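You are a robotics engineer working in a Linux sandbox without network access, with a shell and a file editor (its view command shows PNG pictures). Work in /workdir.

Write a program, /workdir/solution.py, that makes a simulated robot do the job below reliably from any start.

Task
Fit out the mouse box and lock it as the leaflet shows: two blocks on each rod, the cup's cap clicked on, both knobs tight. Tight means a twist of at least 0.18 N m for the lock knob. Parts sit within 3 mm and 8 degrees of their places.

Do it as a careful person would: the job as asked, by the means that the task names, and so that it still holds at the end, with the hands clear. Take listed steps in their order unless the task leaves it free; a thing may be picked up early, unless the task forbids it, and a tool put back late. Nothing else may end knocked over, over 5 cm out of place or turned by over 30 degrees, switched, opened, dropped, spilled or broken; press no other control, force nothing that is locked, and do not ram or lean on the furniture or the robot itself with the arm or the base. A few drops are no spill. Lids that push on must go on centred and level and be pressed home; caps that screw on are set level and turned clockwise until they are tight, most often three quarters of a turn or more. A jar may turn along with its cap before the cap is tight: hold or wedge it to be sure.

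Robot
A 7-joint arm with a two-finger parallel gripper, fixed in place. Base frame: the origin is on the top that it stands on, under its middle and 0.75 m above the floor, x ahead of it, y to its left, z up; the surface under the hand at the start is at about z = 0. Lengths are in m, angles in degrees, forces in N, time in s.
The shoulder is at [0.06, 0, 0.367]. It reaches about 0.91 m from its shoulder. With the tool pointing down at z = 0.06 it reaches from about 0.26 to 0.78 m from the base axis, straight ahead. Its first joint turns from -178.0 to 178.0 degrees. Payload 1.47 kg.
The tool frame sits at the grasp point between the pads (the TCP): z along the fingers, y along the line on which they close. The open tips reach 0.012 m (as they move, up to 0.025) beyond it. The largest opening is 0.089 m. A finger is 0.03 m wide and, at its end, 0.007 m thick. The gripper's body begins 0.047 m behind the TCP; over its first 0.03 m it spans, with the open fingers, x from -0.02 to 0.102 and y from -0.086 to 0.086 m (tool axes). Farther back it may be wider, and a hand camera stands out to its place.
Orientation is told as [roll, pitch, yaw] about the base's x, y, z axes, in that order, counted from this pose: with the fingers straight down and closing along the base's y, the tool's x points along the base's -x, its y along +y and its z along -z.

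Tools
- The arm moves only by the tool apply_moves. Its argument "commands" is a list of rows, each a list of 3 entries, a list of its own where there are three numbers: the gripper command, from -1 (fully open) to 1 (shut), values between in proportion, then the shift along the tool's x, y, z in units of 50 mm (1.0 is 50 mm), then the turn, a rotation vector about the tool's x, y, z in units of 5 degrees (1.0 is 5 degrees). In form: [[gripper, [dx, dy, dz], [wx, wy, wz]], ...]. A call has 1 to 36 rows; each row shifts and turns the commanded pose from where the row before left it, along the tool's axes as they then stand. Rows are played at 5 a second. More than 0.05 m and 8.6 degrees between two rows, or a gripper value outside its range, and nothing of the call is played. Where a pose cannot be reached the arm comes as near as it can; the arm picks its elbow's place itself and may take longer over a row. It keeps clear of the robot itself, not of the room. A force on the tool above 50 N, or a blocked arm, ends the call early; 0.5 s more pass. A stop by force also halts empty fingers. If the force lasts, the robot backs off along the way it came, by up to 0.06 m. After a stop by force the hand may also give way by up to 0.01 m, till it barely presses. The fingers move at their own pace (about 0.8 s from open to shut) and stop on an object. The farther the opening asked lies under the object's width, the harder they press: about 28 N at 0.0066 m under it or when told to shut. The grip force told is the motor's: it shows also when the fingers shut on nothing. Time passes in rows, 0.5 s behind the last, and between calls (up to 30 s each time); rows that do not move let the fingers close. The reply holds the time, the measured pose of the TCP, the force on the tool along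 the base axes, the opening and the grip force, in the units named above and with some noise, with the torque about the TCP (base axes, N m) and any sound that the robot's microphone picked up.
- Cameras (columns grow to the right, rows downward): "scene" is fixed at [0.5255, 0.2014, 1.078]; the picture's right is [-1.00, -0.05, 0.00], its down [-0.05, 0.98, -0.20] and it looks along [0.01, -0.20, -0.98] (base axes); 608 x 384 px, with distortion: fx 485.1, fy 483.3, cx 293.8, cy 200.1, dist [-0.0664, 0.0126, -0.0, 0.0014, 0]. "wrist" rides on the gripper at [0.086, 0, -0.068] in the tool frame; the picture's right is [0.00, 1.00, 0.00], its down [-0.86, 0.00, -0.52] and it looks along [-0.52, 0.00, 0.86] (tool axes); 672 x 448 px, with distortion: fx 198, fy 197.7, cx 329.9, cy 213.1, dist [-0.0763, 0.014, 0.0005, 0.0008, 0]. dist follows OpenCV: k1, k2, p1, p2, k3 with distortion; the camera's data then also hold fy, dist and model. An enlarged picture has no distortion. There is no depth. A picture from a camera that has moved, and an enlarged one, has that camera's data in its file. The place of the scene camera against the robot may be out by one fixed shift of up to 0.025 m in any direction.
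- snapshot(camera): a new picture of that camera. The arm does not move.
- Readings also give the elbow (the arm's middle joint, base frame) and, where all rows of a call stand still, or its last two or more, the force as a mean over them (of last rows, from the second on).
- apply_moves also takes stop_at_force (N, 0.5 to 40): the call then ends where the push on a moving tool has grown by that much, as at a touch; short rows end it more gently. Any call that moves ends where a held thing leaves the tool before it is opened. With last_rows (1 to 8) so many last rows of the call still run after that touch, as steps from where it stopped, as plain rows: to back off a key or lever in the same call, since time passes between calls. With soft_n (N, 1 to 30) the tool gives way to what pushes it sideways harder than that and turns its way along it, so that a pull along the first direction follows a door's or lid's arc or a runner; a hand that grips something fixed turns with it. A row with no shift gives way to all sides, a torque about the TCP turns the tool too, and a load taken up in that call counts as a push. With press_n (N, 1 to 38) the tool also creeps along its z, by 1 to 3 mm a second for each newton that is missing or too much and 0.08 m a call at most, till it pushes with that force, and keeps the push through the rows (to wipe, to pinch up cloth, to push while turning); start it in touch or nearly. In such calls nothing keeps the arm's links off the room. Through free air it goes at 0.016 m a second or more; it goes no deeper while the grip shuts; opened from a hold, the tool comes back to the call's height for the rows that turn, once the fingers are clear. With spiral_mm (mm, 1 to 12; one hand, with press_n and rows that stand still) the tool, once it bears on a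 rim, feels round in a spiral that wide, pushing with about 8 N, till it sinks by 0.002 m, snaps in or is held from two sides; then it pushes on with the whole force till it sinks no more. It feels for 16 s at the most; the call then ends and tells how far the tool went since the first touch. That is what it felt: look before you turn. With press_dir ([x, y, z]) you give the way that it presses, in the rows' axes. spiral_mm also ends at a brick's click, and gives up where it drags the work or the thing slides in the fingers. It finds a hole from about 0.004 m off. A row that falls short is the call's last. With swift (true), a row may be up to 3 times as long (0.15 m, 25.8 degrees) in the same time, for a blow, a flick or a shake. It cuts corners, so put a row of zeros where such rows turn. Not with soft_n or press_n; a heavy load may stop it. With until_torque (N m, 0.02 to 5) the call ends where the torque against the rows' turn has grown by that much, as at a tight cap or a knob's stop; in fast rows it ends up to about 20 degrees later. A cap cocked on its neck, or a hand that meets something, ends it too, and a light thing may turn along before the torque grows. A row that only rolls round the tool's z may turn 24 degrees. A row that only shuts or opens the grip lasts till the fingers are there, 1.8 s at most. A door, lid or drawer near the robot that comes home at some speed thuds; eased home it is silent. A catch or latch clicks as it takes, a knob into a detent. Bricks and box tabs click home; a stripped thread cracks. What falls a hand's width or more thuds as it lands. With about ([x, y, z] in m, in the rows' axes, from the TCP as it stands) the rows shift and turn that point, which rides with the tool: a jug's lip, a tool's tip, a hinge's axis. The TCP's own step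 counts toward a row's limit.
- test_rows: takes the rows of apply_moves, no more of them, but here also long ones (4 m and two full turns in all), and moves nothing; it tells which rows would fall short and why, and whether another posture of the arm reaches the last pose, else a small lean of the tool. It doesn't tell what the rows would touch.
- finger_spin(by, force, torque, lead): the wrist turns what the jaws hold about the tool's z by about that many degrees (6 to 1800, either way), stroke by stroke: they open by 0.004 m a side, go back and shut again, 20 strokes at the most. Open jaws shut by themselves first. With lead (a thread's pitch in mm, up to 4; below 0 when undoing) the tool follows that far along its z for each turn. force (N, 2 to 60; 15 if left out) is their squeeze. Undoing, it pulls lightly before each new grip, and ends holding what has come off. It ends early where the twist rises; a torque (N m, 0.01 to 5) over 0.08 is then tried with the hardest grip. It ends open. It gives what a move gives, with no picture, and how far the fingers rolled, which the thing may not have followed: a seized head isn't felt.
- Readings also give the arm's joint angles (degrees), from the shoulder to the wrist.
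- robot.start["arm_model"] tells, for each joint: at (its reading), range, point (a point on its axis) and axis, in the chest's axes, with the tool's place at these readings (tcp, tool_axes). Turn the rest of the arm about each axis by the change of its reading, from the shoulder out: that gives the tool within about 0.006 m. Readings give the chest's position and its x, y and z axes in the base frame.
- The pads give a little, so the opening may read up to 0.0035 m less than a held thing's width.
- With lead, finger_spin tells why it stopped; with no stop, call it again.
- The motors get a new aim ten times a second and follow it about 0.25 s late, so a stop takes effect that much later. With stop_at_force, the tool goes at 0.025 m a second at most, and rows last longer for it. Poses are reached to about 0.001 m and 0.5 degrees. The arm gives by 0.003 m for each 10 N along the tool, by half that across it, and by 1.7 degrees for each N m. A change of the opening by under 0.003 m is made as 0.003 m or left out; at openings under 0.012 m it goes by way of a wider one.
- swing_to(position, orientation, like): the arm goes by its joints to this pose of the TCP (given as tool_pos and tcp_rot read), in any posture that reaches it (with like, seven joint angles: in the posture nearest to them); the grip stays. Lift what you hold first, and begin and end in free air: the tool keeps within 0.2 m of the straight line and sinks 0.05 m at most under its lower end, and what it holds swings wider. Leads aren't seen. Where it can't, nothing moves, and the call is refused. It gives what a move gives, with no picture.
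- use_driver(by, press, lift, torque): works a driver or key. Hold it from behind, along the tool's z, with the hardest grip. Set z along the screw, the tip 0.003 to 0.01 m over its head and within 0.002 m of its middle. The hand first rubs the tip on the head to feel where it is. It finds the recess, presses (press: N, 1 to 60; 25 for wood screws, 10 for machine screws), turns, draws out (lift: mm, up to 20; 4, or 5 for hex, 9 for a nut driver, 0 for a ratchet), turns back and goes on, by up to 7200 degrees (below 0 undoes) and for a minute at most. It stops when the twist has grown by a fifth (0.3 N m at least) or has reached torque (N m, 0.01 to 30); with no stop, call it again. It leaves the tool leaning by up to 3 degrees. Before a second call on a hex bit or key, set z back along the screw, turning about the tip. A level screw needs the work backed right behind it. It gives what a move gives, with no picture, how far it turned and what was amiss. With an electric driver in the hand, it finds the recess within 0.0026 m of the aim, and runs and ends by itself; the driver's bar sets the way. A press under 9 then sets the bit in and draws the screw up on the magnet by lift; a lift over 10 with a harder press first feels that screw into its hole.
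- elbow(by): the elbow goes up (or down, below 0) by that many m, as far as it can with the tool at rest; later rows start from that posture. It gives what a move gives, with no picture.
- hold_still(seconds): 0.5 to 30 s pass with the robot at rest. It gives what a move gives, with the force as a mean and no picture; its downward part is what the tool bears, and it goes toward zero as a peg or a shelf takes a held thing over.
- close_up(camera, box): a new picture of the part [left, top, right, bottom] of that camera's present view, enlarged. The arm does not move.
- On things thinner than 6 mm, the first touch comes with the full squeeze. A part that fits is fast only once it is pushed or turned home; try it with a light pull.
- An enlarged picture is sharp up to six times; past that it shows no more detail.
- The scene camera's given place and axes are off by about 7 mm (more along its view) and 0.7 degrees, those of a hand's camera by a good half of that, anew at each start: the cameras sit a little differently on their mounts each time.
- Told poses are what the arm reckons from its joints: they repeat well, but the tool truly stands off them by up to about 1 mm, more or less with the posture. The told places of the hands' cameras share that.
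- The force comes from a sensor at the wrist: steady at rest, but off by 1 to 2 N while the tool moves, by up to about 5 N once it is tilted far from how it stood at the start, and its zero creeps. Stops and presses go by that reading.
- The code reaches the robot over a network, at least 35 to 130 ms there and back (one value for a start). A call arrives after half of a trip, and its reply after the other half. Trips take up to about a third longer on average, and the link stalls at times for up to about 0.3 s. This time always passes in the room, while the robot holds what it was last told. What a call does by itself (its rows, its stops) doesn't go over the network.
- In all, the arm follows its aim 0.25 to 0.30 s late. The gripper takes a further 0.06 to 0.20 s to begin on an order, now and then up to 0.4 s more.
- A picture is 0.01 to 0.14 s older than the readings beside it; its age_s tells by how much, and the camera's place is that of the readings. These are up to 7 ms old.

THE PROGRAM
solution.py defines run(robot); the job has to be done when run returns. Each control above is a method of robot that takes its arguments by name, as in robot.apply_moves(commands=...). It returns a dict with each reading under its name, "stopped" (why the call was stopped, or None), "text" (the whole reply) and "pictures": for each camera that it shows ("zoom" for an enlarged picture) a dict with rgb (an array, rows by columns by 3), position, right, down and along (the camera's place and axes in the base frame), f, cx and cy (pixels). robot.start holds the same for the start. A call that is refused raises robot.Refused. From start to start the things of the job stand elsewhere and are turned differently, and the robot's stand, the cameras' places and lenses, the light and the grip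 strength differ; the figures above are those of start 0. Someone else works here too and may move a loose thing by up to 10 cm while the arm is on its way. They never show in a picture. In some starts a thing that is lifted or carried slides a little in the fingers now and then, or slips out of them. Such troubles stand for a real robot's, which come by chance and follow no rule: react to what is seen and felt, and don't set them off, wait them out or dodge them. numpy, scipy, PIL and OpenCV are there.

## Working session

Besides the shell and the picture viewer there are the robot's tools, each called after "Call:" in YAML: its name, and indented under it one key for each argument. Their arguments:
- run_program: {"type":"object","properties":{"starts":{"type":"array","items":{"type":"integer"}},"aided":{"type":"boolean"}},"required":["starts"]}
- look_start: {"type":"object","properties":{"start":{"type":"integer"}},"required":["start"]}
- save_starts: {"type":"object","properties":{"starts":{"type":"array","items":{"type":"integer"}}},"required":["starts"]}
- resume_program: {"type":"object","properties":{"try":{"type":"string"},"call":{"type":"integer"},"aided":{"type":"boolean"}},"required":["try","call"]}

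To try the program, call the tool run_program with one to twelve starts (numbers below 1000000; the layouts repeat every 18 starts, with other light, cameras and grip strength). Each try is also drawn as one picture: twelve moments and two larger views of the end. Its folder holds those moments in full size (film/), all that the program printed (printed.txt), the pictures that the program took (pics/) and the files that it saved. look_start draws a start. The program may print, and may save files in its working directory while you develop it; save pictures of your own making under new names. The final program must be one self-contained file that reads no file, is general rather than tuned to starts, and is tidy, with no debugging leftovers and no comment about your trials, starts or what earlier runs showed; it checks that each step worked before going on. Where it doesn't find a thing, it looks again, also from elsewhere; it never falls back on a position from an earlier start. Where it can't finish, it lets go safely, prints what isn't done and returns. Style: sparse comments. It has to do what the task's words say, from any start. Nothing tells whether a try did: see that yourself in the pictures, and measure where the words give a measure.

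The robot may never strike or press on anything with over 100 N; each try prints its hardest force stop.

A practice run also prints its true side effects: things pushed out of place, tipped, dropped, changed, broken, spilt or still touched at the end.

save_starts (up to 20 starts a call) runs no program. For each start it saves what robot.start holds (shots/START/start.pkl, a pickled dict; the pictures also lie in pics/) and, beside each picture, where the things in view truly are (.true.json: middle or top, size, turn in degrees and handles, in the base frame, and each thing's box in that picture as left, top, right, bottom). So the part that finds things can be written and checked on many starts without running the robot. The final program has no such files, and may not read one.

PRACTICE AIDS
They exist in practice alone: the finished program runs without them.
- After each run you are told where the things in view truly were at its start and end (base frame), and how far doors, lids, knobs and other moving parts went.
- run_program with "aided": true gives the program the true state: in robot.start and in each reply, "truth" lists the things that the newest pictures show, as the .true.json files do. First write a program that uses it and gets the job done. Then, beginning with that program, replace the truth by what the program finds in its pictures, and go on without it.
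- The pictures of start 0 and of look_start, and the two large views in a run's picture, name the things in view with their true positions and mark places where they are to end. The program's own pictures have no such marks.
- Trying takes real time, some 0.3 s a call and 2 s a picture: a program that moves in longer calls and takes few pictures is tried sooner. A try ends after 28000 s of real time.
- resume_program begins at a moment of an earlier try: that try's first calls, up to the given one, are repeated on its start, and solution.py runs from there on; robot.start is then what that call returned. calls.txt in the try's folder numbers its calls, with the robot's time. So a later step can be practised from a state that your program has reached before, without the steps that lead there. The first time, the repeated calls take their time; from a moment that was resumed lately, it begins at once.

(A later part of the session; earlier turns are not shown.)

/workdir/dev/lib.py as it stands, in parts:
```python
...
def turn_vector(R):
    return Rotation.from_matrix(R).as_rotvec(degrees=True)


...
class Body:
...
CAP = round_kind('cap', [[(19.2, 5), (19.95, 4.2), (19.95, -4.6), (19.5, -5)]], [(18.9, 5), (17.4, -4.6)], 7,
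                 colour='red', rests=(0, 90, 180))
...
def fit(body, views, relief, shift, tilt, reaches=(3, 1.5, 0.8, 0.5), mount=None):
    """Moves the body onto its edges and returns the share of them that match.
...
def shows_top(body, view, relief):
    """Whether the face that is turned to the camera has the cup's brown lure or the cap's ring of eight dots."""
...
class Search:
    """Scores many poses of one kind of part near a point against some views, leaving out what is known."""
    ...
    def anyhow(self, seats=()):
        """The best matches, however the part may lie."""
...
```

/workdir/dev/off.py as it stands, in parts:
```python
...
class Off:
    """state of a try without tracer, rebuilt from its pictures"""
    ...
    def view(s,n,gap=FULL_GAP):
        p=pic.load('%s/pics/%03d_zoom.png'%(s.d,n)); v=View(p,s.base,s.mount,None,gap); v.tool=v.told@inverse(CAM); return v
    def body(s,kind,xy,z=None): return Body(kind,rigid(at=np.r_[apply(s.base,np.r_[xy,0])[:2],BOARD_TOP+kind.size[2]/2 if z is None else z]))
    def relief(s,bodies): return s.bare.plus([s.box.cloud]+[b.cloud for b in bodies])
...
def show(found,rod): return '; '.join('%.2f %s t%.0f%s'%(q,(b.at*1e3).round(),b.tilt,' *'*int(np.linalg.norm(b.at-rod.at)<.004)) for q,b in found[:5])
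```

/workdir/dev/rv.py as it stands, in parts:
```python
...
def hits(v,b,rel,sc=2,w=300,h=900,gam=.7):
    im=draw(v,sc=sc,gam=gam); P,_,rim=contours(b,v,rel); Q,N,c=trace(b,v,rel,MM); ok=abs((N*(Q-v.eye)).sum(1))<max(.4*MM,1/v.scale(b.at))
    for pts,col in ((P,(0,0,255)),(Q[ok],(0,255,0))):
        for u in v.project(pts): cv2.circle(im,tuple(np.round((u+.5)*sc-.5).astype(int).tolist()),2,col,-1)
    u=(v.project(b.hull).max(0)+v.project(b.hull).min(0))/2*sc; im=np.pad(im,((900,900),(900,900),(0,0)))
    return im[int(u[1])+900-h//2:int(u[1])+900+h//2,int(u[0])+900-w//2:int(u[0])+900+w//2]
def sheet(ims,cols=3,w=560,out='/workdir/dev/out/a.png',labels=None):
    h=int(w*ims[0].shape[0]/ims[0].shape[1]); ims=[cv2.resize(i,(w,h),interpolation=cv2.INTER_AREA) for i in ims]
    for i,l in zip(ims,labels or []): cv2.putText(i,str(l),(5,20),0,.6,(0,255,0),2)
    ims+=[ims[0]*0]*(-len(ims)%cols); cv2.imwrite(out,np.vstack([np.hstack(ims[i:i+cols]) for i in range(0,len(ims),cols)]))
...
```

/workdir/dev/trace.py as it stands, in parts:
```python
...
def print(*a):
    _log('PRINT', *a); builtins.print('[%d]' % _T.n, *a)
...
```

Call:
run_program:
  starts: [100,101,102,103,104,105,106,107,108,109,110,111]

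```text
start 100: the program ran to its end; ended at 869 s after 414 calls; force stops 0; side effects: none; picture: runs/042_start100/film.png
truly, at the start (base frame, m): baffle middle [0.433, 0.454, 0.03], turned -135.0 degrees; bait rod middle [0.417, 0.12, 0.029], turned -135.0 degrees; bait block middle [0.368, 0.435, 0.013], turned -148.0 degrees; bait block middle [0.267, 0.363, 0.013], turned 92.0 degrees; baffle middle [0.345, 0.366, 0.03], turned -135.0 degrees; bait rod middle [0.378, 0.081, 0.029], turned -135.0 degrees; bait block middle [0.293, 0.158, 0.013], turned -171.0 degrees; bait block middle [0.245, 0.307, 0.013], turned -82.0 degrees; lure cup middle [0.285, 0.248, 0.018], turned 144.0 degrees; box lid middle [0.67, 0.538, 0.017], turned -40.0 degrees; lock knob middle [0.273, 0.067, 0.014], turned -58.0 degrees; lock knob middle [0.239, 0.122, 0.014], turned -135.0 degrees; vented cap middle [0.237, 0.2, 0.01], turned 5.0 degrees; mouse box kit board middle [0.463, 0.336, 0.01], turned -135.0 degrees; mouse box middle [0.495, 0.304, 0.051], turned -135.0 degrees
truly, at the end (base frame, m): box lid middle [0.496, 0.304, 0.093], turned -135.0 degrees; lock knob middle [0.58, 0.389, 0.093], turned -129.0 degrees; lock knob middle [0.41, 0.219, 0.093], turned -169.0 degrees; mouse box middle [0.495, 0.304, 0.051], turned -135.0 degrees; mouse box kit board middle [0.463, 0.336, 0.01], turned -135.0 degrees; leaflet middle [0.491, -0.032, 0.133], turned -135.0 degrees; blue cold water paddle middle [0.776, 0.14, 0.2], turned to -0.0 degrees (shut 0.0, open 20.0); old toothbrush middle [0.191, -0.064, 0.008], turned -131.0 degrees; red hot water paddle middle [0.851, 0.21, 0.2], turned to -0.0 degrees (shut 0.0, open 20.0)
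truly, parts that move: blue cold water paddle turns from 0 (shut) to 20 (open) degrees: -0 at the start, -0 to -0 on the way, -0 at the end; red hot water paddle turns from 0 (shut) to 20 (open) degrees: -0 at the start, -0 to -0 on the way, -0 at the end; spray bottle trigger turns from 0 (shut) to 20 (open) degrees: -0 at the start, -0 to -0 on the way, -0 at the end
the block was not between the fingers
The box is fitted out and locked.

start 101: the program ran to its end; ended at 860 s after 403 calls; force stops 0; side effects: none; picture: runs/042_start101/film.png
truly, at the start (base frame, m): baffle middle [0.433, 0.454, 0.03], turned -135.0 degrees; bait rod middle [0.417, 0.12, 0.029], turned -135.0 degrees; bait block middle [0.311, 0.296, 0.013], turned 129.0 degrees; bait block middle [0.257, 0.263, 0.013], turned 134.0 degrees; baffle middle [0.345, 0.366, 0.03], turned -135.0 degrees; bait rod middle [0.378, 0.081, 0.029], turned -135.0 degrees; bait block middle [0.289, 0.226, 0.013], turned 77.0 degrees; bait block middle [0.316, 0.145, 0.013], turned -50.0 degrees; lure cup middle [0.353, 0.436, 0.018], turned 119.0 degrees; box lid middle [0.65, 0.509, 0.017], turned -45.0 degrees; lock knob middle [0.316, 0.076, 0.014], turned -47.0 degrees; lock knob middle [0.21, 0.083, 0.012], turned 159.0 degrees; vented cap middle [0.223, 0.201, 0.01], turned -56.0 degrees; mouse box kit board middle [0.463, 0.336, 0.01], turned -135.0 degrees; mouse box middle [0.495, 0.304, 0.051], turned -135.0 degrees
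truly, at the end (base frame, m): box lid middle [0.495, 0.305, 0.093], turned -135.0 degrees; lock knob middle [0.58, 0.389, 0.093], turned -91.0 degrees; lock knob middle [0.41, 0.22, 0.093], turned -155.0 degrees; mouse box middle [0.495, 0.304, 0.051], turned -135.0 degrees; mouse box kit board middle [0.463, 0.336, 0.01], turned -135.0 degrees; leaflet middle [0.491, -0.032, 0.133], turned -135.0 degrees; blue cold water paddle middle [0.776, 0.14, 0.2], turned to -0.0 degrees (shut 0.0, open 20.0); old toothbrush middle [0.191, -0.064, 0.008], turned -131.0 degrees; red hot water paddle middle [0.851, 0.21, 0.2], turned to -0.0 degrees (shut 0.0, open 20.0)
truly, parts that move: blue cold water paddle turns from 0 (shut) to 20 (open) degrees: -0 at the start, -0 to -0 on the way, -0 at the end; red hot water paddle turns from 0 (shut) to 20 (open) degrees: -0 at the start, -0 to -0 on the way, -0 at the end
no knob is in sight
The box is fitted out and locked.

start 102: the program ran to its end; ended at 907 s after 418 calls; force stops 0; side effects: none; picture: runs/042_start102/film.png
truly, at the start (base frame, m): baffle middle [0.397, 0.419, 0.03], turned -135.0 degrees; bait rod middle [0.382, 0.085, 0.029], turned -135.0 degrees; bait block middle [0.332, 0.397, 0.013], turned -24.0 degrees; bait block middle [0.301, 0.255, 0.013], turned -43.0 degrees; baffle middle [0.31, 0.331, 0.03], turned -135.0 degrees; bait rod middle [0.343, 0.046, 0.029], turned -135.0 degrees; bait block middle [0.236, 0.177, 0.013], turned 39.0 degrees; bait block middle [0.348, 0.132, 0.013], turned 33.0 degrees; lure cup middle [0.204, 0.277, 0.018], turned -90.0 degrees; box lid middle [0.615, 0.474, 0.017], turned -45.0 degrees; lock knob middle [0.299,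 0.057, 0.014], turned -125.0 degrees; lock knob middle [0.269, 0.098, 0.014], turned 74.0 degrees; vented cap middle [0.234, 0.03, 0.01], turned 68.0 degrees; mouse box middle [0.46, 0.269, 0.051], turned -135.0 degrees; mouse box kit board middle [0.428, 0.301, 0.01], turned -135.0 degrees; blue cold water paddle middle [0.741, 0.105, 0.2], turned to -0.0 degrees (shut 0.0, open 20.0)
truly, at the end (base frame, m): box lid middle [0.459, 0.268, 0.093], turned -135.0 degrees; lock knob middle [0.544, 0.354, 0.093], turned -129.0 degrees; lock knob middle [0.375, 0.184, 0.093], turned 47.0 degrees; mouse box middle [0.46, 0.269, 0.051], turned -135.0 degrees; mouse box kit board middle [0.428, 0.301, 0.01], turned -135.0 degrees; leaflet middle [0.456, -0.067, 0.133], turned -135.0 degrees; blue cold water paddle middle [0.741, 0.105, 0.2], turned to -0.0 degrees (shut 0.0, open 20.0); old toothbrush middle [0.156, -0.099, 0.008], turned -131.0 degrees
truly, parts that move: blue cold water paddle turns from 0 (shut) to 20 (open) degrees: -0 at the start, -0 to -0 on the way, -0 at the end; red hot water paddle turns from 0 (shut) to 20 (open) degrees: -0 at the start, -0 to -0 on the way, -0 at the end
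the block was not between the fingers
The box is fitted out and locked.

start 103: the program ran to its end; ended at 827 s after 386 calls; force stops 0; side effects: none; picture: runs/042_start103/film.png
truly, at the start (base frame, m): baffle middle [0.397, 0.419, 0.03], turned -135.0 degrees; bait rod middle [0.382, 0.085, 0.029], turned -135.0 degrees; bait block middle [0.31, 0.117, 0.013], turned -152.0 degrees; bait block middle [0.175, 0.26, 0.013], turned 1.0 degrees; baffle middle [0.31, 0.331, 0.03], turned -135.0 degrees; bait rod middle [0.343, 0.046, 0.029], turned -135.0 degrees; bait block middle [0.296, 0.17, 0.013], turned -136.0 degrees; bait block middle [0.28, 0.361, 0.013], turned -167.0 degrees; lure cup middle [0.255, 0.204, 0.018], turned -9.0 degrees; box lid middle [0.615, 0.474, 0.017], turned -45.0 degrees; lock knob middle [0.26, 0.103, 0.014], turned -43.0 degrees; lock knob middle [0.189, 0.069, 0.014], turned -72.0 degrees; vented cap middle [0.203, 0.161, 0.01], turned -155.0 degrees; mouse box middle [0.46, 0.269, 0.051], turned -135.0 degrees; mouse box kit board middle [0.428, 0.301, 0.01], turned -135.0 degrees
truly, at the end (base frame, m): box lid middle [0.459, 0.268, 0.093], turned -135.0 degrees; lock knob middle [0.545, 0.354, 0.093], turned -63.0 degrees; lock knob middle [0.375, 0.184, 0.093], turned -105.0 degrees; mouse box middle [0.46, 0.269, 0.051], turned -135.0 degrees; mouse box kit board middle [0.428, 0.301, 0.01], turned -135.0 degrees; leaflet middle [0.456, -0.067, 0.133], turned -135.0 degrees; blue cold water paddle middle [0.741, 0.105, 0.2], turned to -0.0 degrees (shut 0.0, open 20.0); old toothbrush middle [0.156, -0.099, 0.008], turned -131.0 degrees; red hot water paddle middle [0.816, 0.175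, 0.2], turned to -0.0 degrees (shut 0.0, open 20.0)
truly, parts that move: red hot water paddle turns from 0 (shut) to 20 (open) degrees: -0 at the start, -0 to -0 on the way, -0 at the end; blue cold water paddle turns from 0 (shut) to 20 (open) degrees: -0 at the start, -0 to -0 on the way, -0 at the end
The box is fitted out and locked.

start 104: the program ran to its end; ended at 904 s after 424 calls; force stops 0; side effects: none; picture: runs/042_start104/film.png
truly, at the start (base frame, m): baffle middle [0.627, 0.015, 0.03], turned 180.0 degrees; bait rod middle [0.38, -0.21, 0.029], turned 180.0 degrees; bait block middle [0.386, -0.107, 0.013], turned -116.0 degrees; bait block middle [0.43, -0.016, 0.013], turned -129.0 degrees; baffle middle [0.503, 0.015, 0.03], turned 180.0 degrees; bait rod middle [0.325, -0.21, 0.029], turned 180.0 degrees; bait block middle [0.318, -0.145, 0.013], turned 180.0 degrees; bait block middle [0.57, 0.069, 0.013], turned 8.0 degrees; lure cup middle [0.465, 0.054, 0.018], turned 116.0 degrees; box lid middle [0.82, -0.1, 0.017], turned -90.0 degrees; lock knob middle [0.27, -0.172, 0.014], turned 100.0 degrees; lock knob middle [0.205, -0.123, 0.012], turned -9.0 degrees; vented cap middle [0.298, -0.029, 0.01], turned 110.0 degrees
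truly, at the end (base frame, m): box lid middle [0.564, -0.136, 0.093], turned 180.0 degrees; lock knob middle [0.685, -0.136, 0.093], turned 77.0 degrees; lock knob middle [0.445, -0.135, 0.093], turned 24.0 degrees; mouse box middle [0.565, -0.135, 0.051], turned 180.0 degrees; mouse box kit board middle [0.565, -0.09, 0.01], turned 180.0 degrees; leaflet middle [0.325, -0.37, 0.133], turned 180.0 degrees; old toothbrush middle [0.09, -0.18, 0.008], turned -176.0 degrees
the block was not between the fingers
no knob is in sight
The box is fitted out and locked.

start 105: the program ran to its end; ended at 856 s after 405 calls; force stops 0; side effects: none; picture: runs/042_start105/film.png
truly, at the start (base frame, m): baffle middle [0.433, 0.454, 0.03], turned -135.0 degrees; bait block middle [0.223, 0.318, 0.013], turned -97.0 degrees; bait block middle [0.38, 0.16, 0.013], turned -74.0 degrees; baffle middle [0.345, 0.366, 0.03], turned -135.0 degrees; bait block middle [0.342, 0.12, 0.013], turned -171.0 degrees; bait block middle [0.327, 0.201, 0.013], turned -153.0 degrees; lure cup middle [0.291, 0.253, 0.018], turned 27.0 degrees; box lid middle [0.65, 0.509, 0.017], turned -45.0 degrees; lock knob middle [0.247, 0.047, 0.012], turned -138.0 degrees; lock knob middle [0.243, 0.133, 0.014], turned 169.0 degrees; vented cap middle [0.212, 0.219, 0.01], turned -135.0 degrees; leaflet middle [0.491, -0.032, 0.133], turned -135.0 degrees; blue cold water paddle middle [0.776, 0.14, 0.2], turned to -0.0 degrees (shut 0.0, open 20.0); mouse box middle [0.495, 0.304, 0.051], turned -135.0 degrees
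truly, at the end (base frame, m): box lid middle [0.495, 0.305, 0.093], turned -135.0 degrees; lock knob middle [0.41, 0.219, 0.093], turned -98.0 degrees; lock knob middle [0.58, 0.389, 0.093], turned 86.0 degrees; mouse box middle [0.495, 0.304, 0.051], turned -135.0 degrees; mouse box kit board middle [0.463, 0.336, 0.01], turned -135.0 degrees; leaflet middle [0.491, -0.032, 0.133], turned -135.0 degrees; blue cold water paddle middle [0.776, 0.14, 0.2], turned to -0.0 degrees (shut 0.0, open 20.0); old toothbrush middle [0.191, -0.064, 0.008], turned -131.0 degrees; red hot water paddle middle [0.851, 0.21, 0.2], turned to -0.0 degrees (shut 0.0, open 20.0)
truly, parts that move: blue cold water paddle turns from 0 (shut) to 20 (open) degrees: -0 at the start, -0 to -0 on the way, -0 at the end; red hot water paddle turns from 0 (shut) to 20 (open) degrees: -0 at the start, -0 to -0 on the way, -0 at the end; spray bottle trigger turns from 0 (shut) to 20 (open) degrees: -0 at the start, -0 to -0 on the way, -0 at the end
no knob is in sight
The box is fitted out and locked.

start 106: the program ran to its end; ended at 596 s after 435 calls; force stops 0; side effects: none; picture: runs/042_start106/film.png
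truly, at the start (base frame, m): baffle middle [0.433, 0.454, 0.03], turned -135.0 degrees; bait rod middle [0.417, 0.12, 0.029], turned -135.0 degrees; bait block middle [0.355, 0.194, 0.013], turned -83.0 degrees; bait block middle [0.3, 0.305, 0.013], turned -154.0 degrees; baffle middle [0.345, 0.366, 0.03], turned -135.0 degrees; bait rod middle [0.378, 0.081, 0.029], turned -135.0 degrees; bait block middle [0.345, 0.434, 0.013], turned -41.0 degrees; bait block middle [0.279, 0.195, 0.013], turned 43.0 degrees; lure cup middle [0.411, 0.496, 0.018], turned 51.0 degrees; box lid middle [0.65, 0.509, 0.017], turned -45.0 degrees; lock knob middle [0.301, 0.07, 0.014], turned 40.0 degrees; lock knob middle [0.205, 0.089, 0.012], turned 71.0 degrees; vented cap middle [0.24, 0.148, 0.01], turned 42.0 degrees
truly, at the end (base frame, m): baffle middle [0.533, 0.359, 0.056], turned -135.0 degrees; bait block middle [0.563, 0.329, 0.067], turned 163.0 degrees; bait rod middle [0.471, 0.237, 0.055], turned -119.0 degrees; bait block middle [0.563, 0.33, 0.051], turned -156.0 degrees; bait block middle [0.473, 0.236, 0.067], turned 26.0 degrees; lure cup middle [0.52, 0.279, 0.044], turned 32.0 degrees; box lid middle [0.651, 0.509, 0.017], turned -45.0 degrees; lock knob middle [0.301, 0.07, 0.014], turned 40.0 degrees; mouse box middle [0.495, 0.304, 0.051], turned -135.0 degrees; mouse box kit board middle [0.463, 0.336, 0.01], turned -135.0 degrees; red hot water paddle middle [0.851, 0.21, 0.2], turned to -0.0 degrees (shut 0.0, open 20.0); blue cold water paddle middle [0.776, 0.14, 0.2], turned to -0.0 degrees (shut 0.0, open 20.0)
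truly, parts that move: blue cold water paddle turns from 0 (shut) to 20 (open) degrees: -0 at the start, -0 to -0 on the way, -0 at the end; spray bottle trigger turns from 0 (shut) to 20 (open) degrees: -0 at the start, -0 to -0 on the way, -0 at the end; red hot water paddle turns from 0 (shut) to 20 (open) degrees: -0 at the start, -0 to -0 on the way, -0 at the end
the cap was not between the fingers
the cap was not found
Not done: cap, lid, knob, knob

start 107: the program ran to its end; ended at 1011 s after 658 calls; force stops 0; side effects: none; picture: runs/042_start107/film.png
truly, at the start (base frame, m): baffle middle [0.627, 0.015, 0.03], turned 180.0 degrees; bait rod middle [0.38, -0.21, 0.029], turned 180.0 degrees; bait block middle [0.379, -0.041, 0.013], turned -91.0 degrees; bait block middle [0.323, -0.117, 0.013], turned -73.0 degrees; baffle middle [0.503, 0.015, 0.03], turned 180.0 degrees; bait rod middle [0.325, -0.21, 0.029], turned 180.0 degrees; bait block middle [0.332, 0.058, 0.013], turned -158.0 degrees; bait block middle [0.533, 0.062, 0.013], turned -97.0 degrees; lure cup middle [0.38, 0.005, 0.018], turned 180.0 degrees; box lid middle [0.82, -0.1, 0.017], turned -90.0 degrees; lock knob middle [0.228, -0.154, 0.014], turned -78.0 degrees; lock knob middle [0.204, -0.082, 0.012], turned 87.0 degrees; vented cap middle [0.271, -0.041, 0.01], turned -92.0 degrees; mouse box middle [0.565, -0.135, 0.051], turned 180.0 degrees; leaflet middle [0.325, -0.37, 0.133], turned 180.0 degrees; mouse box kit board middle [0.565, -0.09, 0.01], turned 180.0 degrees
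truly, at the end (base frame, m): baffle middle [0.63, -0.123, 0.056], turned 180.0 degrees; bait rod middle [0.63, -0.165, 0.055], turned -161.0 degrees; bait block middle [0.379, -0.041, 0.013], turned -91.0 degrees; bait block middle [0.483, -0.172, 0.045], turned 85.0 degrees; baffle middle [0.501, -0.123, 0.056], turned 180.0 degrees; bait rod middle [0.51, -0.146, 0.034], turned 31.0 degrees; bait block middle [0.332, 0.058, 0.013], turned -158.0 degrees; bait block middle [0.63, -0.165, 0.051], turned -134.0 degrees; lure cup middle [0.38, 0.005, 0.018], turned 180.0 degrees; box lid middle [0.82, -0.1, 0.017], turned -90.0 degrees; lock knob middle [0.228, -0.154, 0.014], turned -78.0 degrees; lock knob middle [0.204, -0.082, 0.012], turned 87.0 degrees; vented cap middle [0.271, -0.041, 0.01], turned -92.0 degrees; mouse box middle [0.565, -0.135, 0.051], turned 180.0 degrees; mouse box kit board middle [0.565, -0.09, 0.01], turned 180.0 degrees; leaflet middle [0.325, -0.37, 0.133], turned 180.0 degrees
truly, parts that move: blue cold water paddle turns from 0 (shut) to 20 (open) degrees: -0 at the start, -0 to -0 on the way, -0 at the end; red hot water paddle turns from 0 (shut) to 20 (open) degrees: -0 at the start, -0 to -0 on the way, -0 at the end
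the rod slipped out
the block is not where it was put
the block is not where it was put
the block was set down to be gripped anew
the block is not where it was put
the block was set down to be gripped anew
the block is not where it was put
the block is not where it was put
the block was set down to be gripped anew
the block is not where it was put
the block was set down to be gripped anew
the block is not where it was put
the block could not be gripped where it lay
the block could not be gripped where it lay
the block could not be gripped where it lay
Not done: block, block, block, cup, cap, lid, knob, knob

start 108: the program ran to its end; ended at 887 s after 409 calls; force stops 0; side effects: none; picture: runs/042_start108/film.png
truly, at the start (base frame, m): baffle middle [0.627, 0.015, 0.03], turned 180.0 degrees; bait rod middle [0.38, -0.21, 0.029], turned 180.0 degrees; bait block middle [0.383, -0.065, 0.013], turned -35.0 degrees; bait block middle [0.706, -0.02, 0.013], turned -45.0 degrees; baffle middle [0.503, 0.015, 0.03], turned 180.0 degrees; bait rod middle [0.325, -0.21, 0.029], turned 180.0 degrees; bait block middle [0.418, 0.026, 0.013], turned 166.0 degrees; bait block middle [0.311, -0.127, 0.013], turned 98.0 degrees; lure cup middle [0.574, 0.067, 0.018], turned 99.0 degrees; box lid middle [0.844, -0.048, 0.017], turned 80.0 degrees; lock knob middle [0.216, -0.174, 0.014], turned -108.0 degrees; lock knob middle [0.216, -0.103, 0.014], turned 19.0 degrees; vented cap middle [0.279, -0.052, 0.01], turned -100.0 degrees; mouse box kit board middle [0.565, -0.09, 0.01], turned 180.0 degrees; mouse box middle [0.565, -0.135, 0.051], turned 180.0 degrees
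truly, at the end (base frame, m): box lid middle [0.565, -0.135, 0.093], turned -180.0 degrees; lock knob middle [0.685, -0.135, 0.093], turned -55.0 degrees; lock knob middle [0.445, -0.135, 0.093], turned 33.0 degrees; mouse box middle [0.565, -0.135, 0.051], turned -180.0 degrees; mouse box kit board middle [0.565, -0.09, 0.01], turned 180.0 degrees; leaflet middle [0.325, -0.37, 0.133], turned 180.0 degrees; blue cold water paddle middle [0.648, -0.45, 0.2], turned to -0.0 degrees (shut 0.0, open 20.0); old toothbrush middle [0.09, -0.18, 0.008], turned -176.0 degrees; red hot water paddle middle [0.75, -0.454, 0.2], turned to -0.0 degrees (shut 0.0, open 20.0)
truly, parts that move: blue cold water paddle turns from 0 (shut) to 20 (open) degrees: -0 at the start, -0 to -0 on the way, -0 at the end; red hot water paddle turns from 0 (shut) to 20 (open) degrees: -0 at the start, -0 to -0 on the way, -0 at the end
the baffle is not where it was
The box is fitted out and locked.

start 109: the program ran to its end; ended at 851 s after 389 calls; force stops 0; side effects: none; picture: runs/042_start109/film.png
truly, at the start (base frame, m): baffle middle [0.433, 0.454, 0.03], turned -135.0 degrees; bait rod middle [0.417, 0.12, 0.029], turned -135.0 degrees; bait block middle [0.359, 0.17, 0.013], turned -153.0 degrees; bait block middle [0.283, 0.269, 0.013], turned 38.0 degrees; baffle middle [0.345, 0.366, 0.03], turned -135.0 degrees; bait rod middle [0.378, 0.081, 0.029], turned -135.0 degrees; bait block middle [0.327, 0.122, 0.013], turned -135.0 degrees; bait block middle [0.3, 0.214, 0.013], turned 172.0 degrees; lure cup middle [0.238, 0.324, 0.018], turned -14.0 degrees; box lid middle [0.65, 0.509, 0.017], turned -45.0 degrees; lock knob middle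 [0.283, 0.078, 0.014], turned -135.0 degrees; lock knob middle [0.222, 0.089, 0.014], turned -77.0 degrees; vented cap middle [0.212, 0.219, 0.01], turned -135.0 degrees; mouse box middle [0.495, 0.304, 0.051], turned -135.0 degrees; mouse box kit board middle [0.463, 0.336, 0.01], turned -135.0 degrees; leaflet middle [0.491, -0.032, 0.133], turned -135.0 degrees
truly, at the end (base frame, m): box lid middle [0.495, 0.305, 0.093], turned -135.0 degrees; lock knob middle [0.58, 0.389, 0.093], turned 158.0 degrees; lock knob middle [0.41, 0.219, 0.093], turned -106.0 degrees; mouse box middle [0.495, 0.304, 0.051], turned -135.0 degrees; mouse box kit board middle [0.463, 0.336, 0.01], turned -135.0 degrees; leaflet middle [0.491, -0.032, 0.133], turned -135.0 degrees; blue cold water paddle middle [0.776, 0.14, 0.2], turned to -0.0 degrees (shut 0.0, open 20.0); old toothbrush middle [0.191, -0.064, 0.008], turned -131.0 degrees; red hot water paddle middle [0.851, 0.21, 0.2], turned to -0.0 degrees (shut 0.0, open 20.0)
truly, parts that move: blue cold water paddle turns from 0 (shut) to 20 (open) degrees: -0 at the start, -0 to -0 on the way, -0 at the end; red hot water paddle turns from 0 (shut) to 20 (open) degrees: -0 at the start, -0 to -0 on the way, -0 at the end; spray bottle trigger turns from 0 (shut) to 20 (open) degrees: -0 at the start, -0 to -0 on the way, -0 at the end
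The box is fitted out and locked.

start 110: the program ran to its end; ended at 861 s after 389 calls; force stops 0; side effects: none; picture: runs/042_start110/film.png
truly, at the start (base frame, m): baffle middle [0.397, 0.419, 0.03], turned -135.0 degrees; bait rod middle [0.382, 0.085, 0.029], turned -135.0 degrees; bait block middle [0.326, 0.134, 0.013], turned 113.0 degrees; bait block middle [0.247, 0.141, 0.013], turned 81.0 degrees; baffle middle [0.31, 0.331, 0.03], turned -135.0 degrees; bait rod middle [0.343, 0.046, 0.029], turned -135.0 degrees; bait block middle [0.307, 0.074, 0.013], turned -157.0 degrees; bait block middle [0.273, 0.246, 0.013], turned 70.0 degrees; lure cup middle [0.304, 0.397, 0.018], turned -175.0 degrees; box lid middle [0.674, 0.463, 0.017], turned -48.0 degrees; lock knob middle [0.241, 0.021, 0.014], turned -92.0 degrees; lock knob middle [0.206, 0.062, 0.014], turned -3.0 degrees; vented cap middle [0.177, 0.184, 0.01], turned -135.0 degrees; mouse box middle [0.46, 0.269, 0.051], turned -135.0 degrees; mouse box kit board middle [0.428, 0.301, 0.01], turned -135.0 degrees; blue cold water paddle middle [0.741, 0.105, 0.2], turned to -0.0 degrees (shut 0.0, open 20.0)
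truly, at the end (base frame, m): box lid middle [0.459, 0.269, 0.093], turned -135.0 degrees; lock knob middle [0.545, 0.353, 0.093], turned -124.0 degrees; lock knob middle [0.375, 0.184, 0.093], turned -83.0 degrees; mouse box middle [0.46, 0.269, 0.051], turned -135.0 degrees; mouse box kit board middle [0.428, 0.301, 0.01], turned -135.0 degrees; leaflet middle [0.456, -0.067, 0.133], turned -135.0 degrees; blue cold water paddle middle [0.741, 0.105, 0.2], turned to -0.0 degrees (shut 0.0, open 20.0); old toothbrush middle [0.156, -0.099, 0.008], turned -131.0 degrees; red hot water paddle middle [0.816, 0.175, 0.2], turned to -0.0 degrees (shut 0.0, open 20.0)
truly, parts that move: blue cold water paddle turns from 0 (shut) to 20 (open) degrees: -0 at the start, -0 to -0 on the way, -0 at the end; red hot water paddle turns from 0 (shut) to 20 (open) degrees: -0 at the start, -0 to -0 on the way, -0 at the end
The box is fitted out and locked.

start 111: the program ran to its end; ended at 830 s after 393 calls; force stops 0; side effects: none; picture: runs/042_start111/film.png
truly, at the start (base frame, m): baffle middle [0.433, 0.454, 0.03], turned -135.0 degrees; bait rod middle [0.417, 0.12, 0.029], turned -135.0 degrees; bait block middle [0.267, 0.27, 0.013], turned -78.0 degrees; bait block middle [0.329, 0.234, 0.013], turned 51.0 degrees; baffle middle [0.345, 0.366, 0.03], turned -135.0 degrees; bait rod middle [0.378, 0.081, 0.029], turned -135.0 degrees; bait block middle [0.347, 0.158, 0.013], turned -73.0 degrees; bait block middle [0.233, 0.314, 0.013], turned -62.0 degrees; lure cup middle [0.272, 0.361, 0.018], turned -27.0 degrees; box lid middle [0.65, 0.509, 0.017], turned -45.0 degrees; lock knob middle [0.304, 0.052, 0.014], turned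 -17.0 degrees; lock knob middle [0.253, 0.14, 0.014], turned 91.0 degrees; vented cap middle [0.212, 0.219, 0.01], turned -135.0 degrees; mouse box middle [0.495, 0.304, 0.051], turned -135.0 degrees; mouse box kit board middle [0.463, 0.336, 0.01], turned -135.0 degrees; blue cold water paddle middle [0.776, 0.14, 0.2], turned to -0.0 degrees (shut 0.0, open 20.0)
truly, at the end (base frame, m): box lid middle [0.495, 0.304, 0.093], turned -135.0 degrees; lock knob middle [0.41, 0.219, 0.093], turned -19.0 degrees; lock knob middle [0.58, 0.389, 0.093], turned 3.0 degrees; mouse box middle [0.495, 0.304, 0.051], turned -135.0 degrees; mouse box kit board middle [0.463, 0.336, 0.01], turned -135.0 degrees; leaflet middle [0.491, -0.032, 0.133], turned -135.0 degrees; blue cold water paddle middle [0.776, 0.14, 0.2], turned to -0.0 degrees (shut 0.0, open 20.0); old toothbrush middle [0.191, -0.064, 0.008], turned -131.0 degrees; red hot water paddle middle [0.851, 0.21, 0.2], turned to -0.0 degrees (shut 0.0, open 20.0)
truly, parts that move: blue cold water paddle turns from 0 (shut) to 20 (open) degrees: -0 at the start, -0 to -0 on the way, -0 at the end; red hot water paddle turns from 0 (shut) to 20 (open) degrees: -0 at the start, -0 to -0 on the way, -0 at the end; spray bottle trigger turns from 0 (shut) to 20 (open) degrees: -0 at the start, -0 to -0 on the way, -0 at the end
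The box is fitted out and locked.
```

View /workdir/runs/042_start106/film.png

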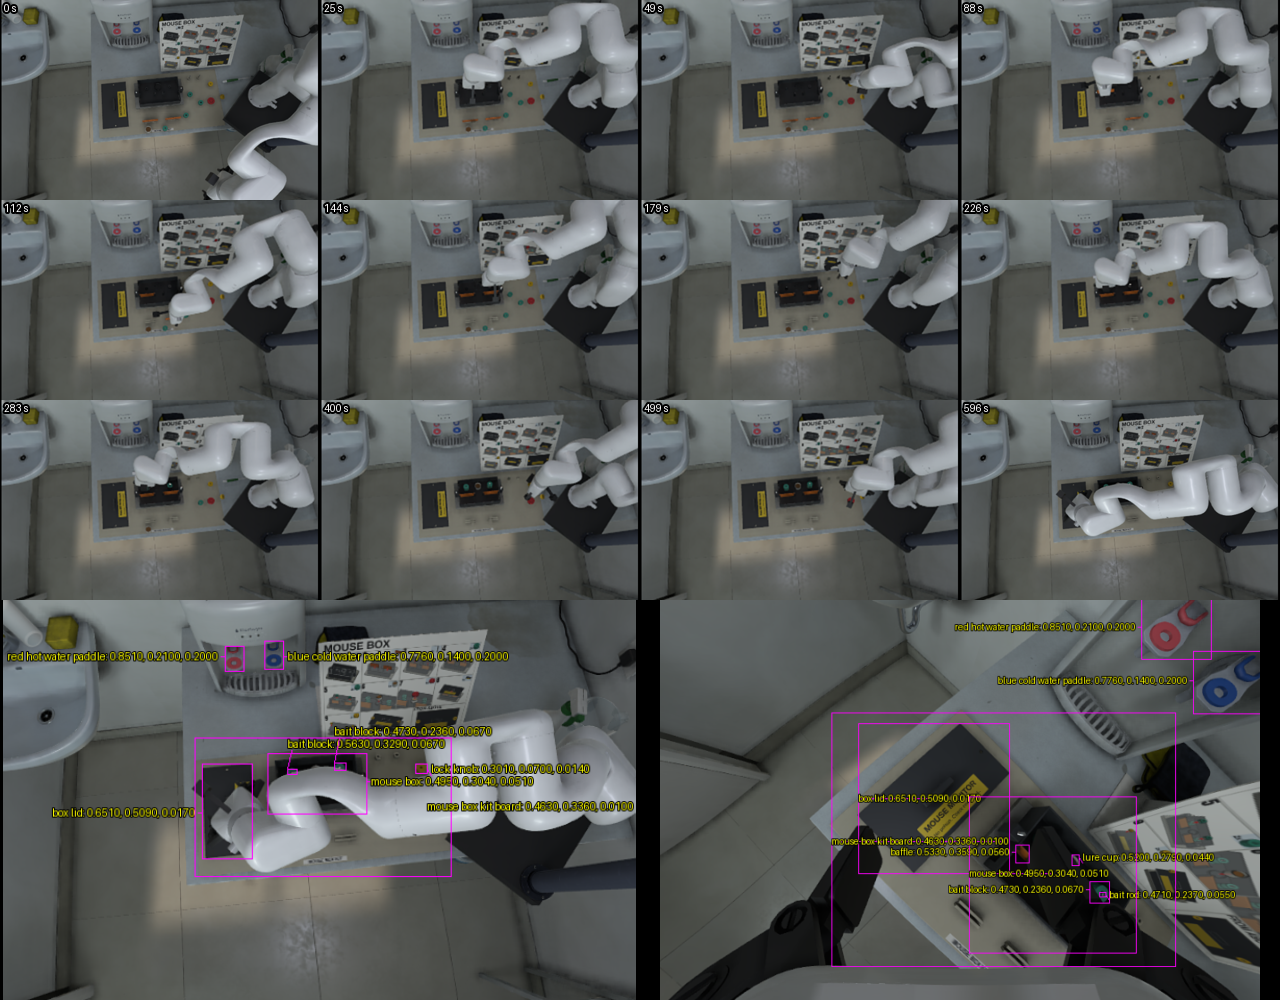

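```bash
cd /workdir; cat dev/pp.py; sed -n 235,300p runs/042_start106/calls.txt | cut -c1-170; ls runs/042_start106/pics | grep zoom.png | tr '\n' ' '
```

```text
import sys,glob,cv2,numpy as np
sys.path.insert(0,'/workdir/dev')
from rv import sheet
ns=sys.argv[2:]
sheet([(255*(cv2.imread('/workdir/runs/%s/pics/%03d_zoom.png'%(sys.argv[1],int(n)))/255.)**.7).astype(np.uint8) for n in ns],4,480,labels=ns)
235 312.7 s apply_moves
236 314.1 s apply_moves
237 315.5 s apply_moves
238 315.6 s close_up
239 316.3 s test_rows
240 318.8 s apply_moves
241 318.8 s close_up
242 319.1 s test_rows
243 320.0 s apply_moves
244 320.8 s apply_moves
245 321.6 s apply_moves
246 324.9 s apply_moves
247 326.1 s apply_moves
248 326.1 s close_up
249 327.7 s apply_moves
250 331.9 s apply_moves
251 332.0 s close_up
252 333.6 s apply_moves
253 334.5 s apply_moves
254 335.3 s apply_moves
255 338.3 s apply_moves
256 339.5 s apply_moves
257 340.9 s apply_moves
258 341.0 s close_up
259 342.5 s test_rows
260 346.1 s apply_moves
261 346.2 s close_up
262 346.9 s test_rows
263 347.8 s apply_moves
264 348.6 s apply_moves
265 349.4 s apply_moves
266 352.8 s apply_moves
267 354.0 s apply_moves
268 354.1 s test_rows
269 357.2 s apply_moves
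270 357.2 s close_up
271 358.4 s test_rows
272 359.9 s apply_moves
273 360.0 s close_up
274 360.2 s test_rows
275 367.6 s apply_moves
276 367.7 s close_up
277 367.8 s test_rows
278 370.7 s apply_moves
279 370.8 s close_up
280 374.5 s test_rows
281 377.0 s apply_moves
282 377.0 s close_up
283 377.2 s test_rows
284 382.2 s apply_moves
285 382.3 s close_up
286 382.4 s test_rows
287 386.1 s apply_moves
288 386.1 s close_up
289 390.1 s test_rows
290 392.1 s apply_moves
291 392.2 s close_up
292 392.4 s test_rows
293 399.8 s apply_moves
294 400.0 s close_up
295 400.2 s test_rows
296 403.0 s apply_moves
297 403.1 s close_up
298 407.0 s test_rows
299 409.4 s apply_moves
300 409.5 s close_up
002_zoom.png 005_zoom.png 007_zoom.png 010_zoom.png 012_zoom.png 015_zoom.png 018_zoom.png 021_zoom.png 025_zoom.png 028_zoom.png 031_zoom.png 035_zoom.png 038_zoom.png 041_zoom.png 046_zoom.png 049_zoom.png 053_zoom.png 056_zoom.png 060_zoom.png 064_zoom.png 068_zoom.png 071_zoom.png 075_zoom.png 083_zoom.png 087_zoom.png 102_zoom.png 105_zoom.png 111_zoom.png 115_zoom.png 130_zoom.png 133_zoom.png 141_zoom.png 144_zoom.png 156_zoom.png 159_zoom.png 167_zoom.png 171_zoom.png 181_zoom.png 184_zoom.png 193_zoom.png 196_zoom.png 205_zoom.png 208_zoom.png 216_zoom.png 219_zoom.png 228_zoom.png 231_zoom.png 239_zoom.png 242_zoom.png 251_zoom.png 254_zoom.png 262_zoom.png 265_zoom.png 274_zoom.png 277_zoom.png 284_zoom.png 287_zoom.png 295_zoom.png 298_zoom.png 308_zoom.png 311_zoom.png 314_zoom.png 317_zoom.png 321_zoom.png 324_zoom.png 327_zoom.png 330_zoom.png 334_zoom.png 337_zoom.png 340_zoom.png 343_zoom.png 346_zoom.png 350_zoom.png 353_zoom.png 356_zoom.png 359_zoom.png 362_zoom.png 365_zoom.png 368_zoom.png 372_zoom.png 375_zoom.png 378_zoom.png 381_zoom.png 384_zoom.png 387_zoom.png 390_zoom.png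 393_zoom.png 397_zoom.png 400_zoom.png 403_zoom.png 406_zoom.png 409_zoom.png 413_zoom.png 416_zoom.png 419_zoom.png 422_zoom.png 425_zoom.png 429_zoom.png 432_zoom.png 435_zoom.png 438_zoom.png 441_zoom.png 444_zoom.png 447_zoom.png 451_zoom.png 454_zoom.png 457_zoom.png 460_zoom.png 463_zoom.png 466_zoom.png 471_zoom.png 474_zoom.png 477_zoom.png 480_zoom.png 
```

```bash
cd /workdir; python dev/pp.py 042_start106 287 295 298 308 311 314 317 321 324 327 330 334 337 340 343 346
```

```text
(no output)
```

View /workdir/dev/out/a.png

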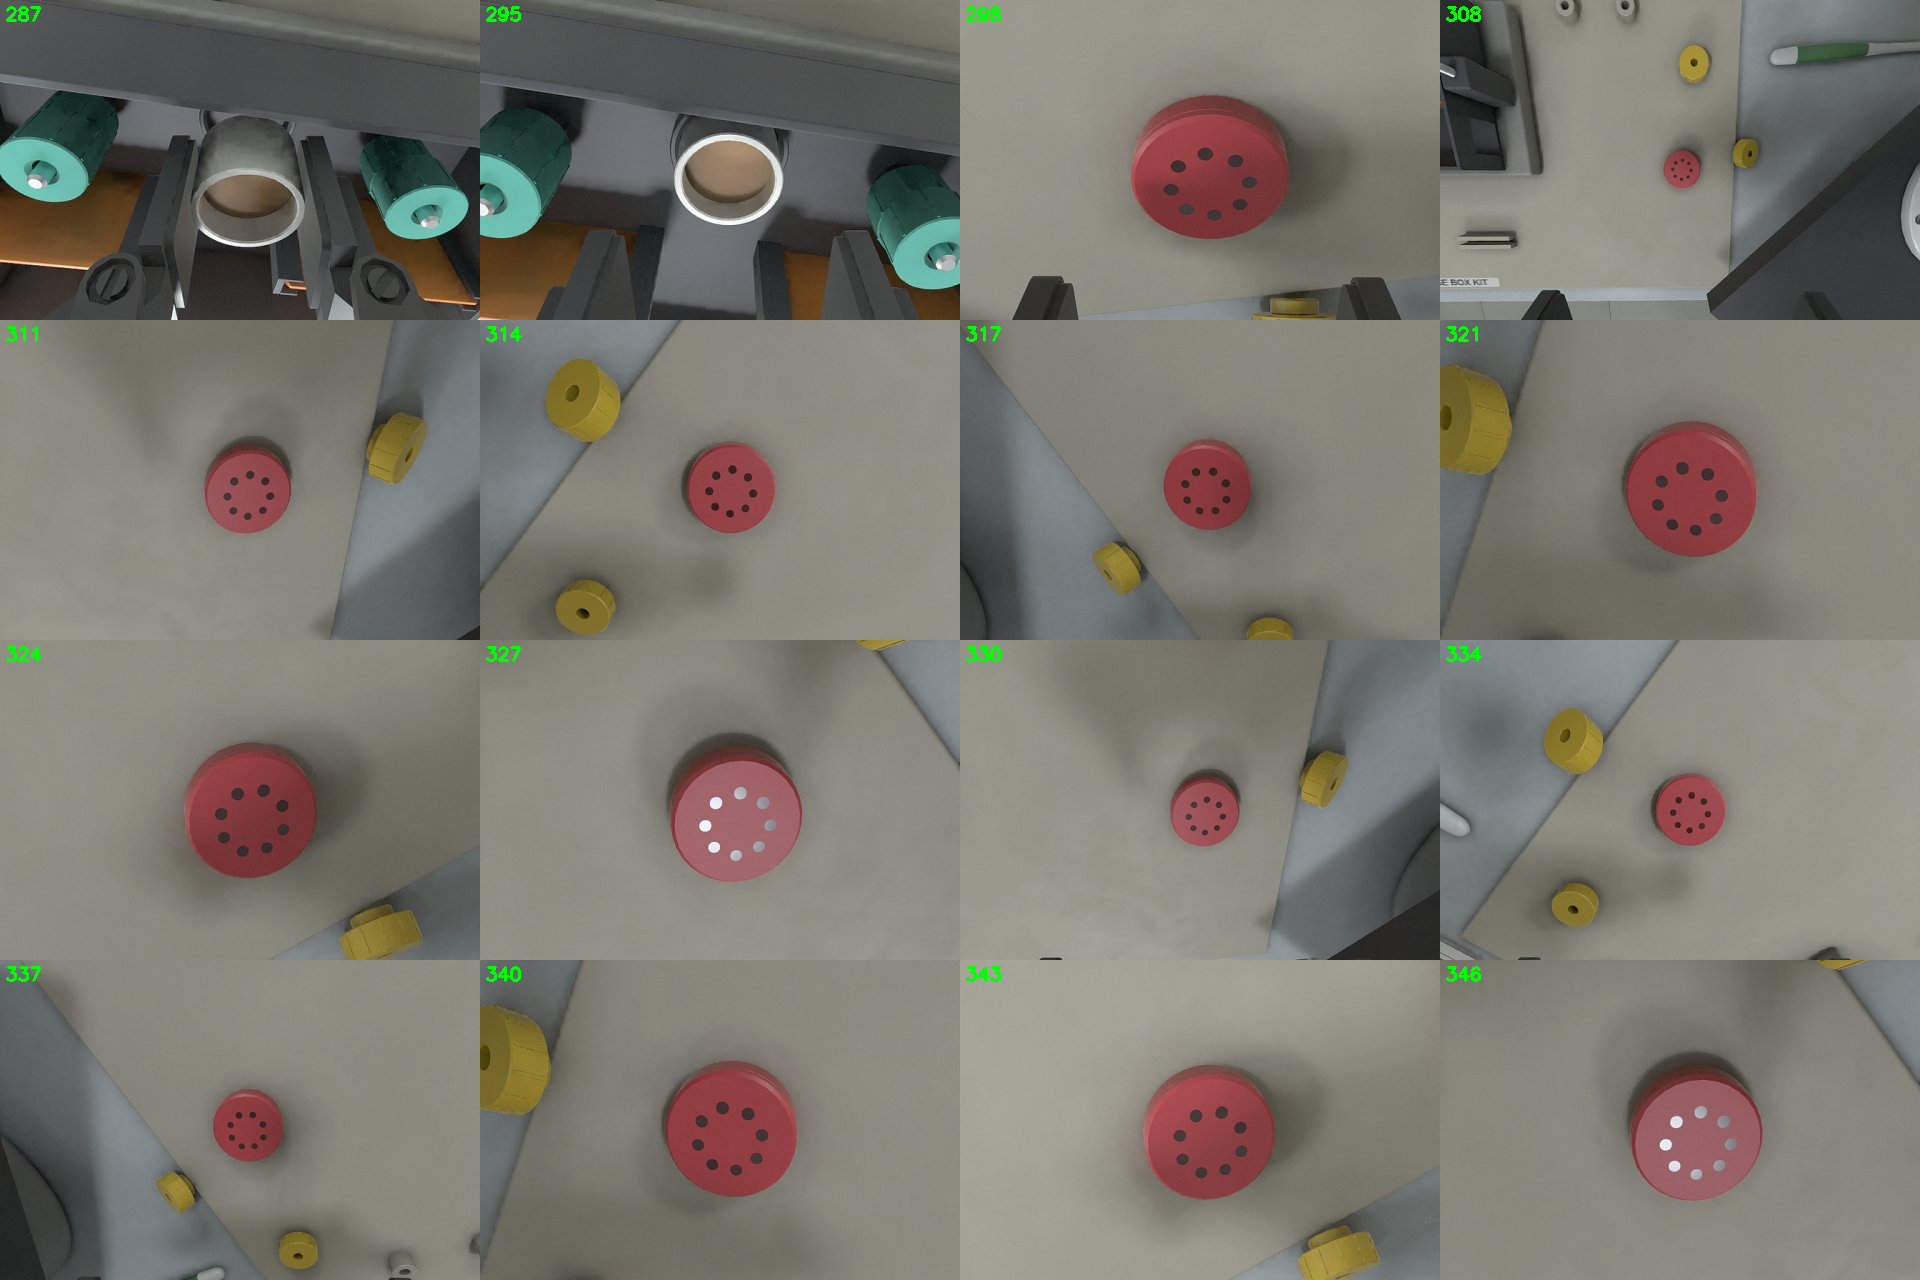

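```bash
cd /workdir; export OMP_NUM_THREADS=1 OPENBLAS_NUM_THREADS=1; cat runs/042_start106/pics/298_zoom.json; echo; cat > /tmp/v.py <<'E'
import sys; sys.path.insert(0,'/workdir/dev')
from off import *
o=Off('042_start106',(.495,.304),-135)
print(turn_vector(o.mount[:3,:3]), o.box.pose)
cap=o.body(CAP,(.24,.148)); print(cap.at*1e3)
known=o.studs; rel=o.relief(known)
ims=[]
for n in (298,308,311,314,317,321,324,327):
    v=o.view(n); b=Body(CAP,cap.pose); q=fit(b,[v],rel,(3,3,0.1),(0.05,0.05,2),(4,3,2,1,.6)); b2=Body(CAP,cap.pose); q2=fit(b2,[v],rel,(3,3,3),(0.05,0.05,2),(4,3,2,1,.6))
    print(n,'%.2f'%q,b.at*1e3,'| %.2f'%q2,b2.at*1e3,'eye',v.eye*1e3, shows_top(b,v,rel)); ims.append(hits(v,b,rel,sc=1,w=400,h=400))
sheet(ims,4,400)
for ns in [(308,),(308,311,314,317),(308,321,324,327)]:
    S=Search(CAP,[o.view(n) for n in ns],rel,known,cap.at,.045); print(ns,show(S.anyhow(),cap))
E
python /tmp/v.py
```

```text
{"position": [0.3161, 0.2016, 0.1285], "right": [0.5675, -0.8233, -0.0008], "down": [-0.6246, -0.4311, 0.6511], "along": [-0.5365, -0.3691, -0.759], "f": 740.8, "cx": 345.9, "cy": 286.7, "age_s": 0.023}
calibrated 0.83640081799591 [ 0.36  1.51 12.47]
[-0.18  0.03 -0.23] [[ 1.  0.  0.  0.]
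 [ 0.  1. -0.  0.]
 [-0.  0.  1.  0.]
 [ 0.  0.  0.  1.]]
[-291.68   69.7    10.  ]
298 0.97 [-291.39   69.58   10.  ] | 0.97 [-291.42   69.58    9.95] eye [-209.14   55.14  119.63] True
308 0.80 [-290.83   69.19   10.01] | 0.80 [-290.83   69.21   10.69] eye [-290.49   72.26  292.55] True
311 0.90 [-291.11   70.02   10.  ] | 0.90 [-291.12   70.03    9.98] eye [-268.83    0.33  172.29] True
314 0.82 [-290.67   70.04   10.  ] | 0.82 [-290.68   70.06   10.13] eye [-324.02  101.03  182.84] True
317 0.89 [-290.6    69.86    9.98] | 0.89 [-290.78   69.7     9.38] eye [-237.91  117.34  172.25] True
321 0.92 [-290.56   69.91   10.  ] | 0.92 [-290.56   69.92   10.03] eye [-305.86  139.36  167.87] True
324 0.98 [-291.22   69.65   10.  ] | 0.98 [-291.18   69.64   10.08] eye [-219.74   54.79  167.24] True
327 0.97 [-291.03   70.3    10.01] | 0.96 [-291.14   70.1    10.53] eye [-323.98    3.41  168.35] True
(308,) 0.81 [-291.   69.   10.] t0 *; 0.77 [-291.   69.   11.] t5 *; 0.76 [-291.   69.   10.] t0 *; 0.74 [-291.   69.   10.] t0 *; 0.55 [-291.   69.   11.] t178 *
(308, 311, 314, 317) 0.88 [-291.   70.   10.] t0 *; 0.87 [-291.   70.   10.] t0 *; 0.82 [-291.   70.   10.] t0 *; 0.50 [-291.   70.   10.] t180 *; 0.50 [-291.   70.   10.] t180 *
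(308, 321, 324, 327) 0.93 [-291.   70.   10.] t0 *; 0.92 [-291.   70.   10.] t0 *; 0.86 [-291.   70.   10.] t0 *; 0.52 [-291.   70.   10.] t180 *; 0.48 [-291.   69.   10.] t180 *
```

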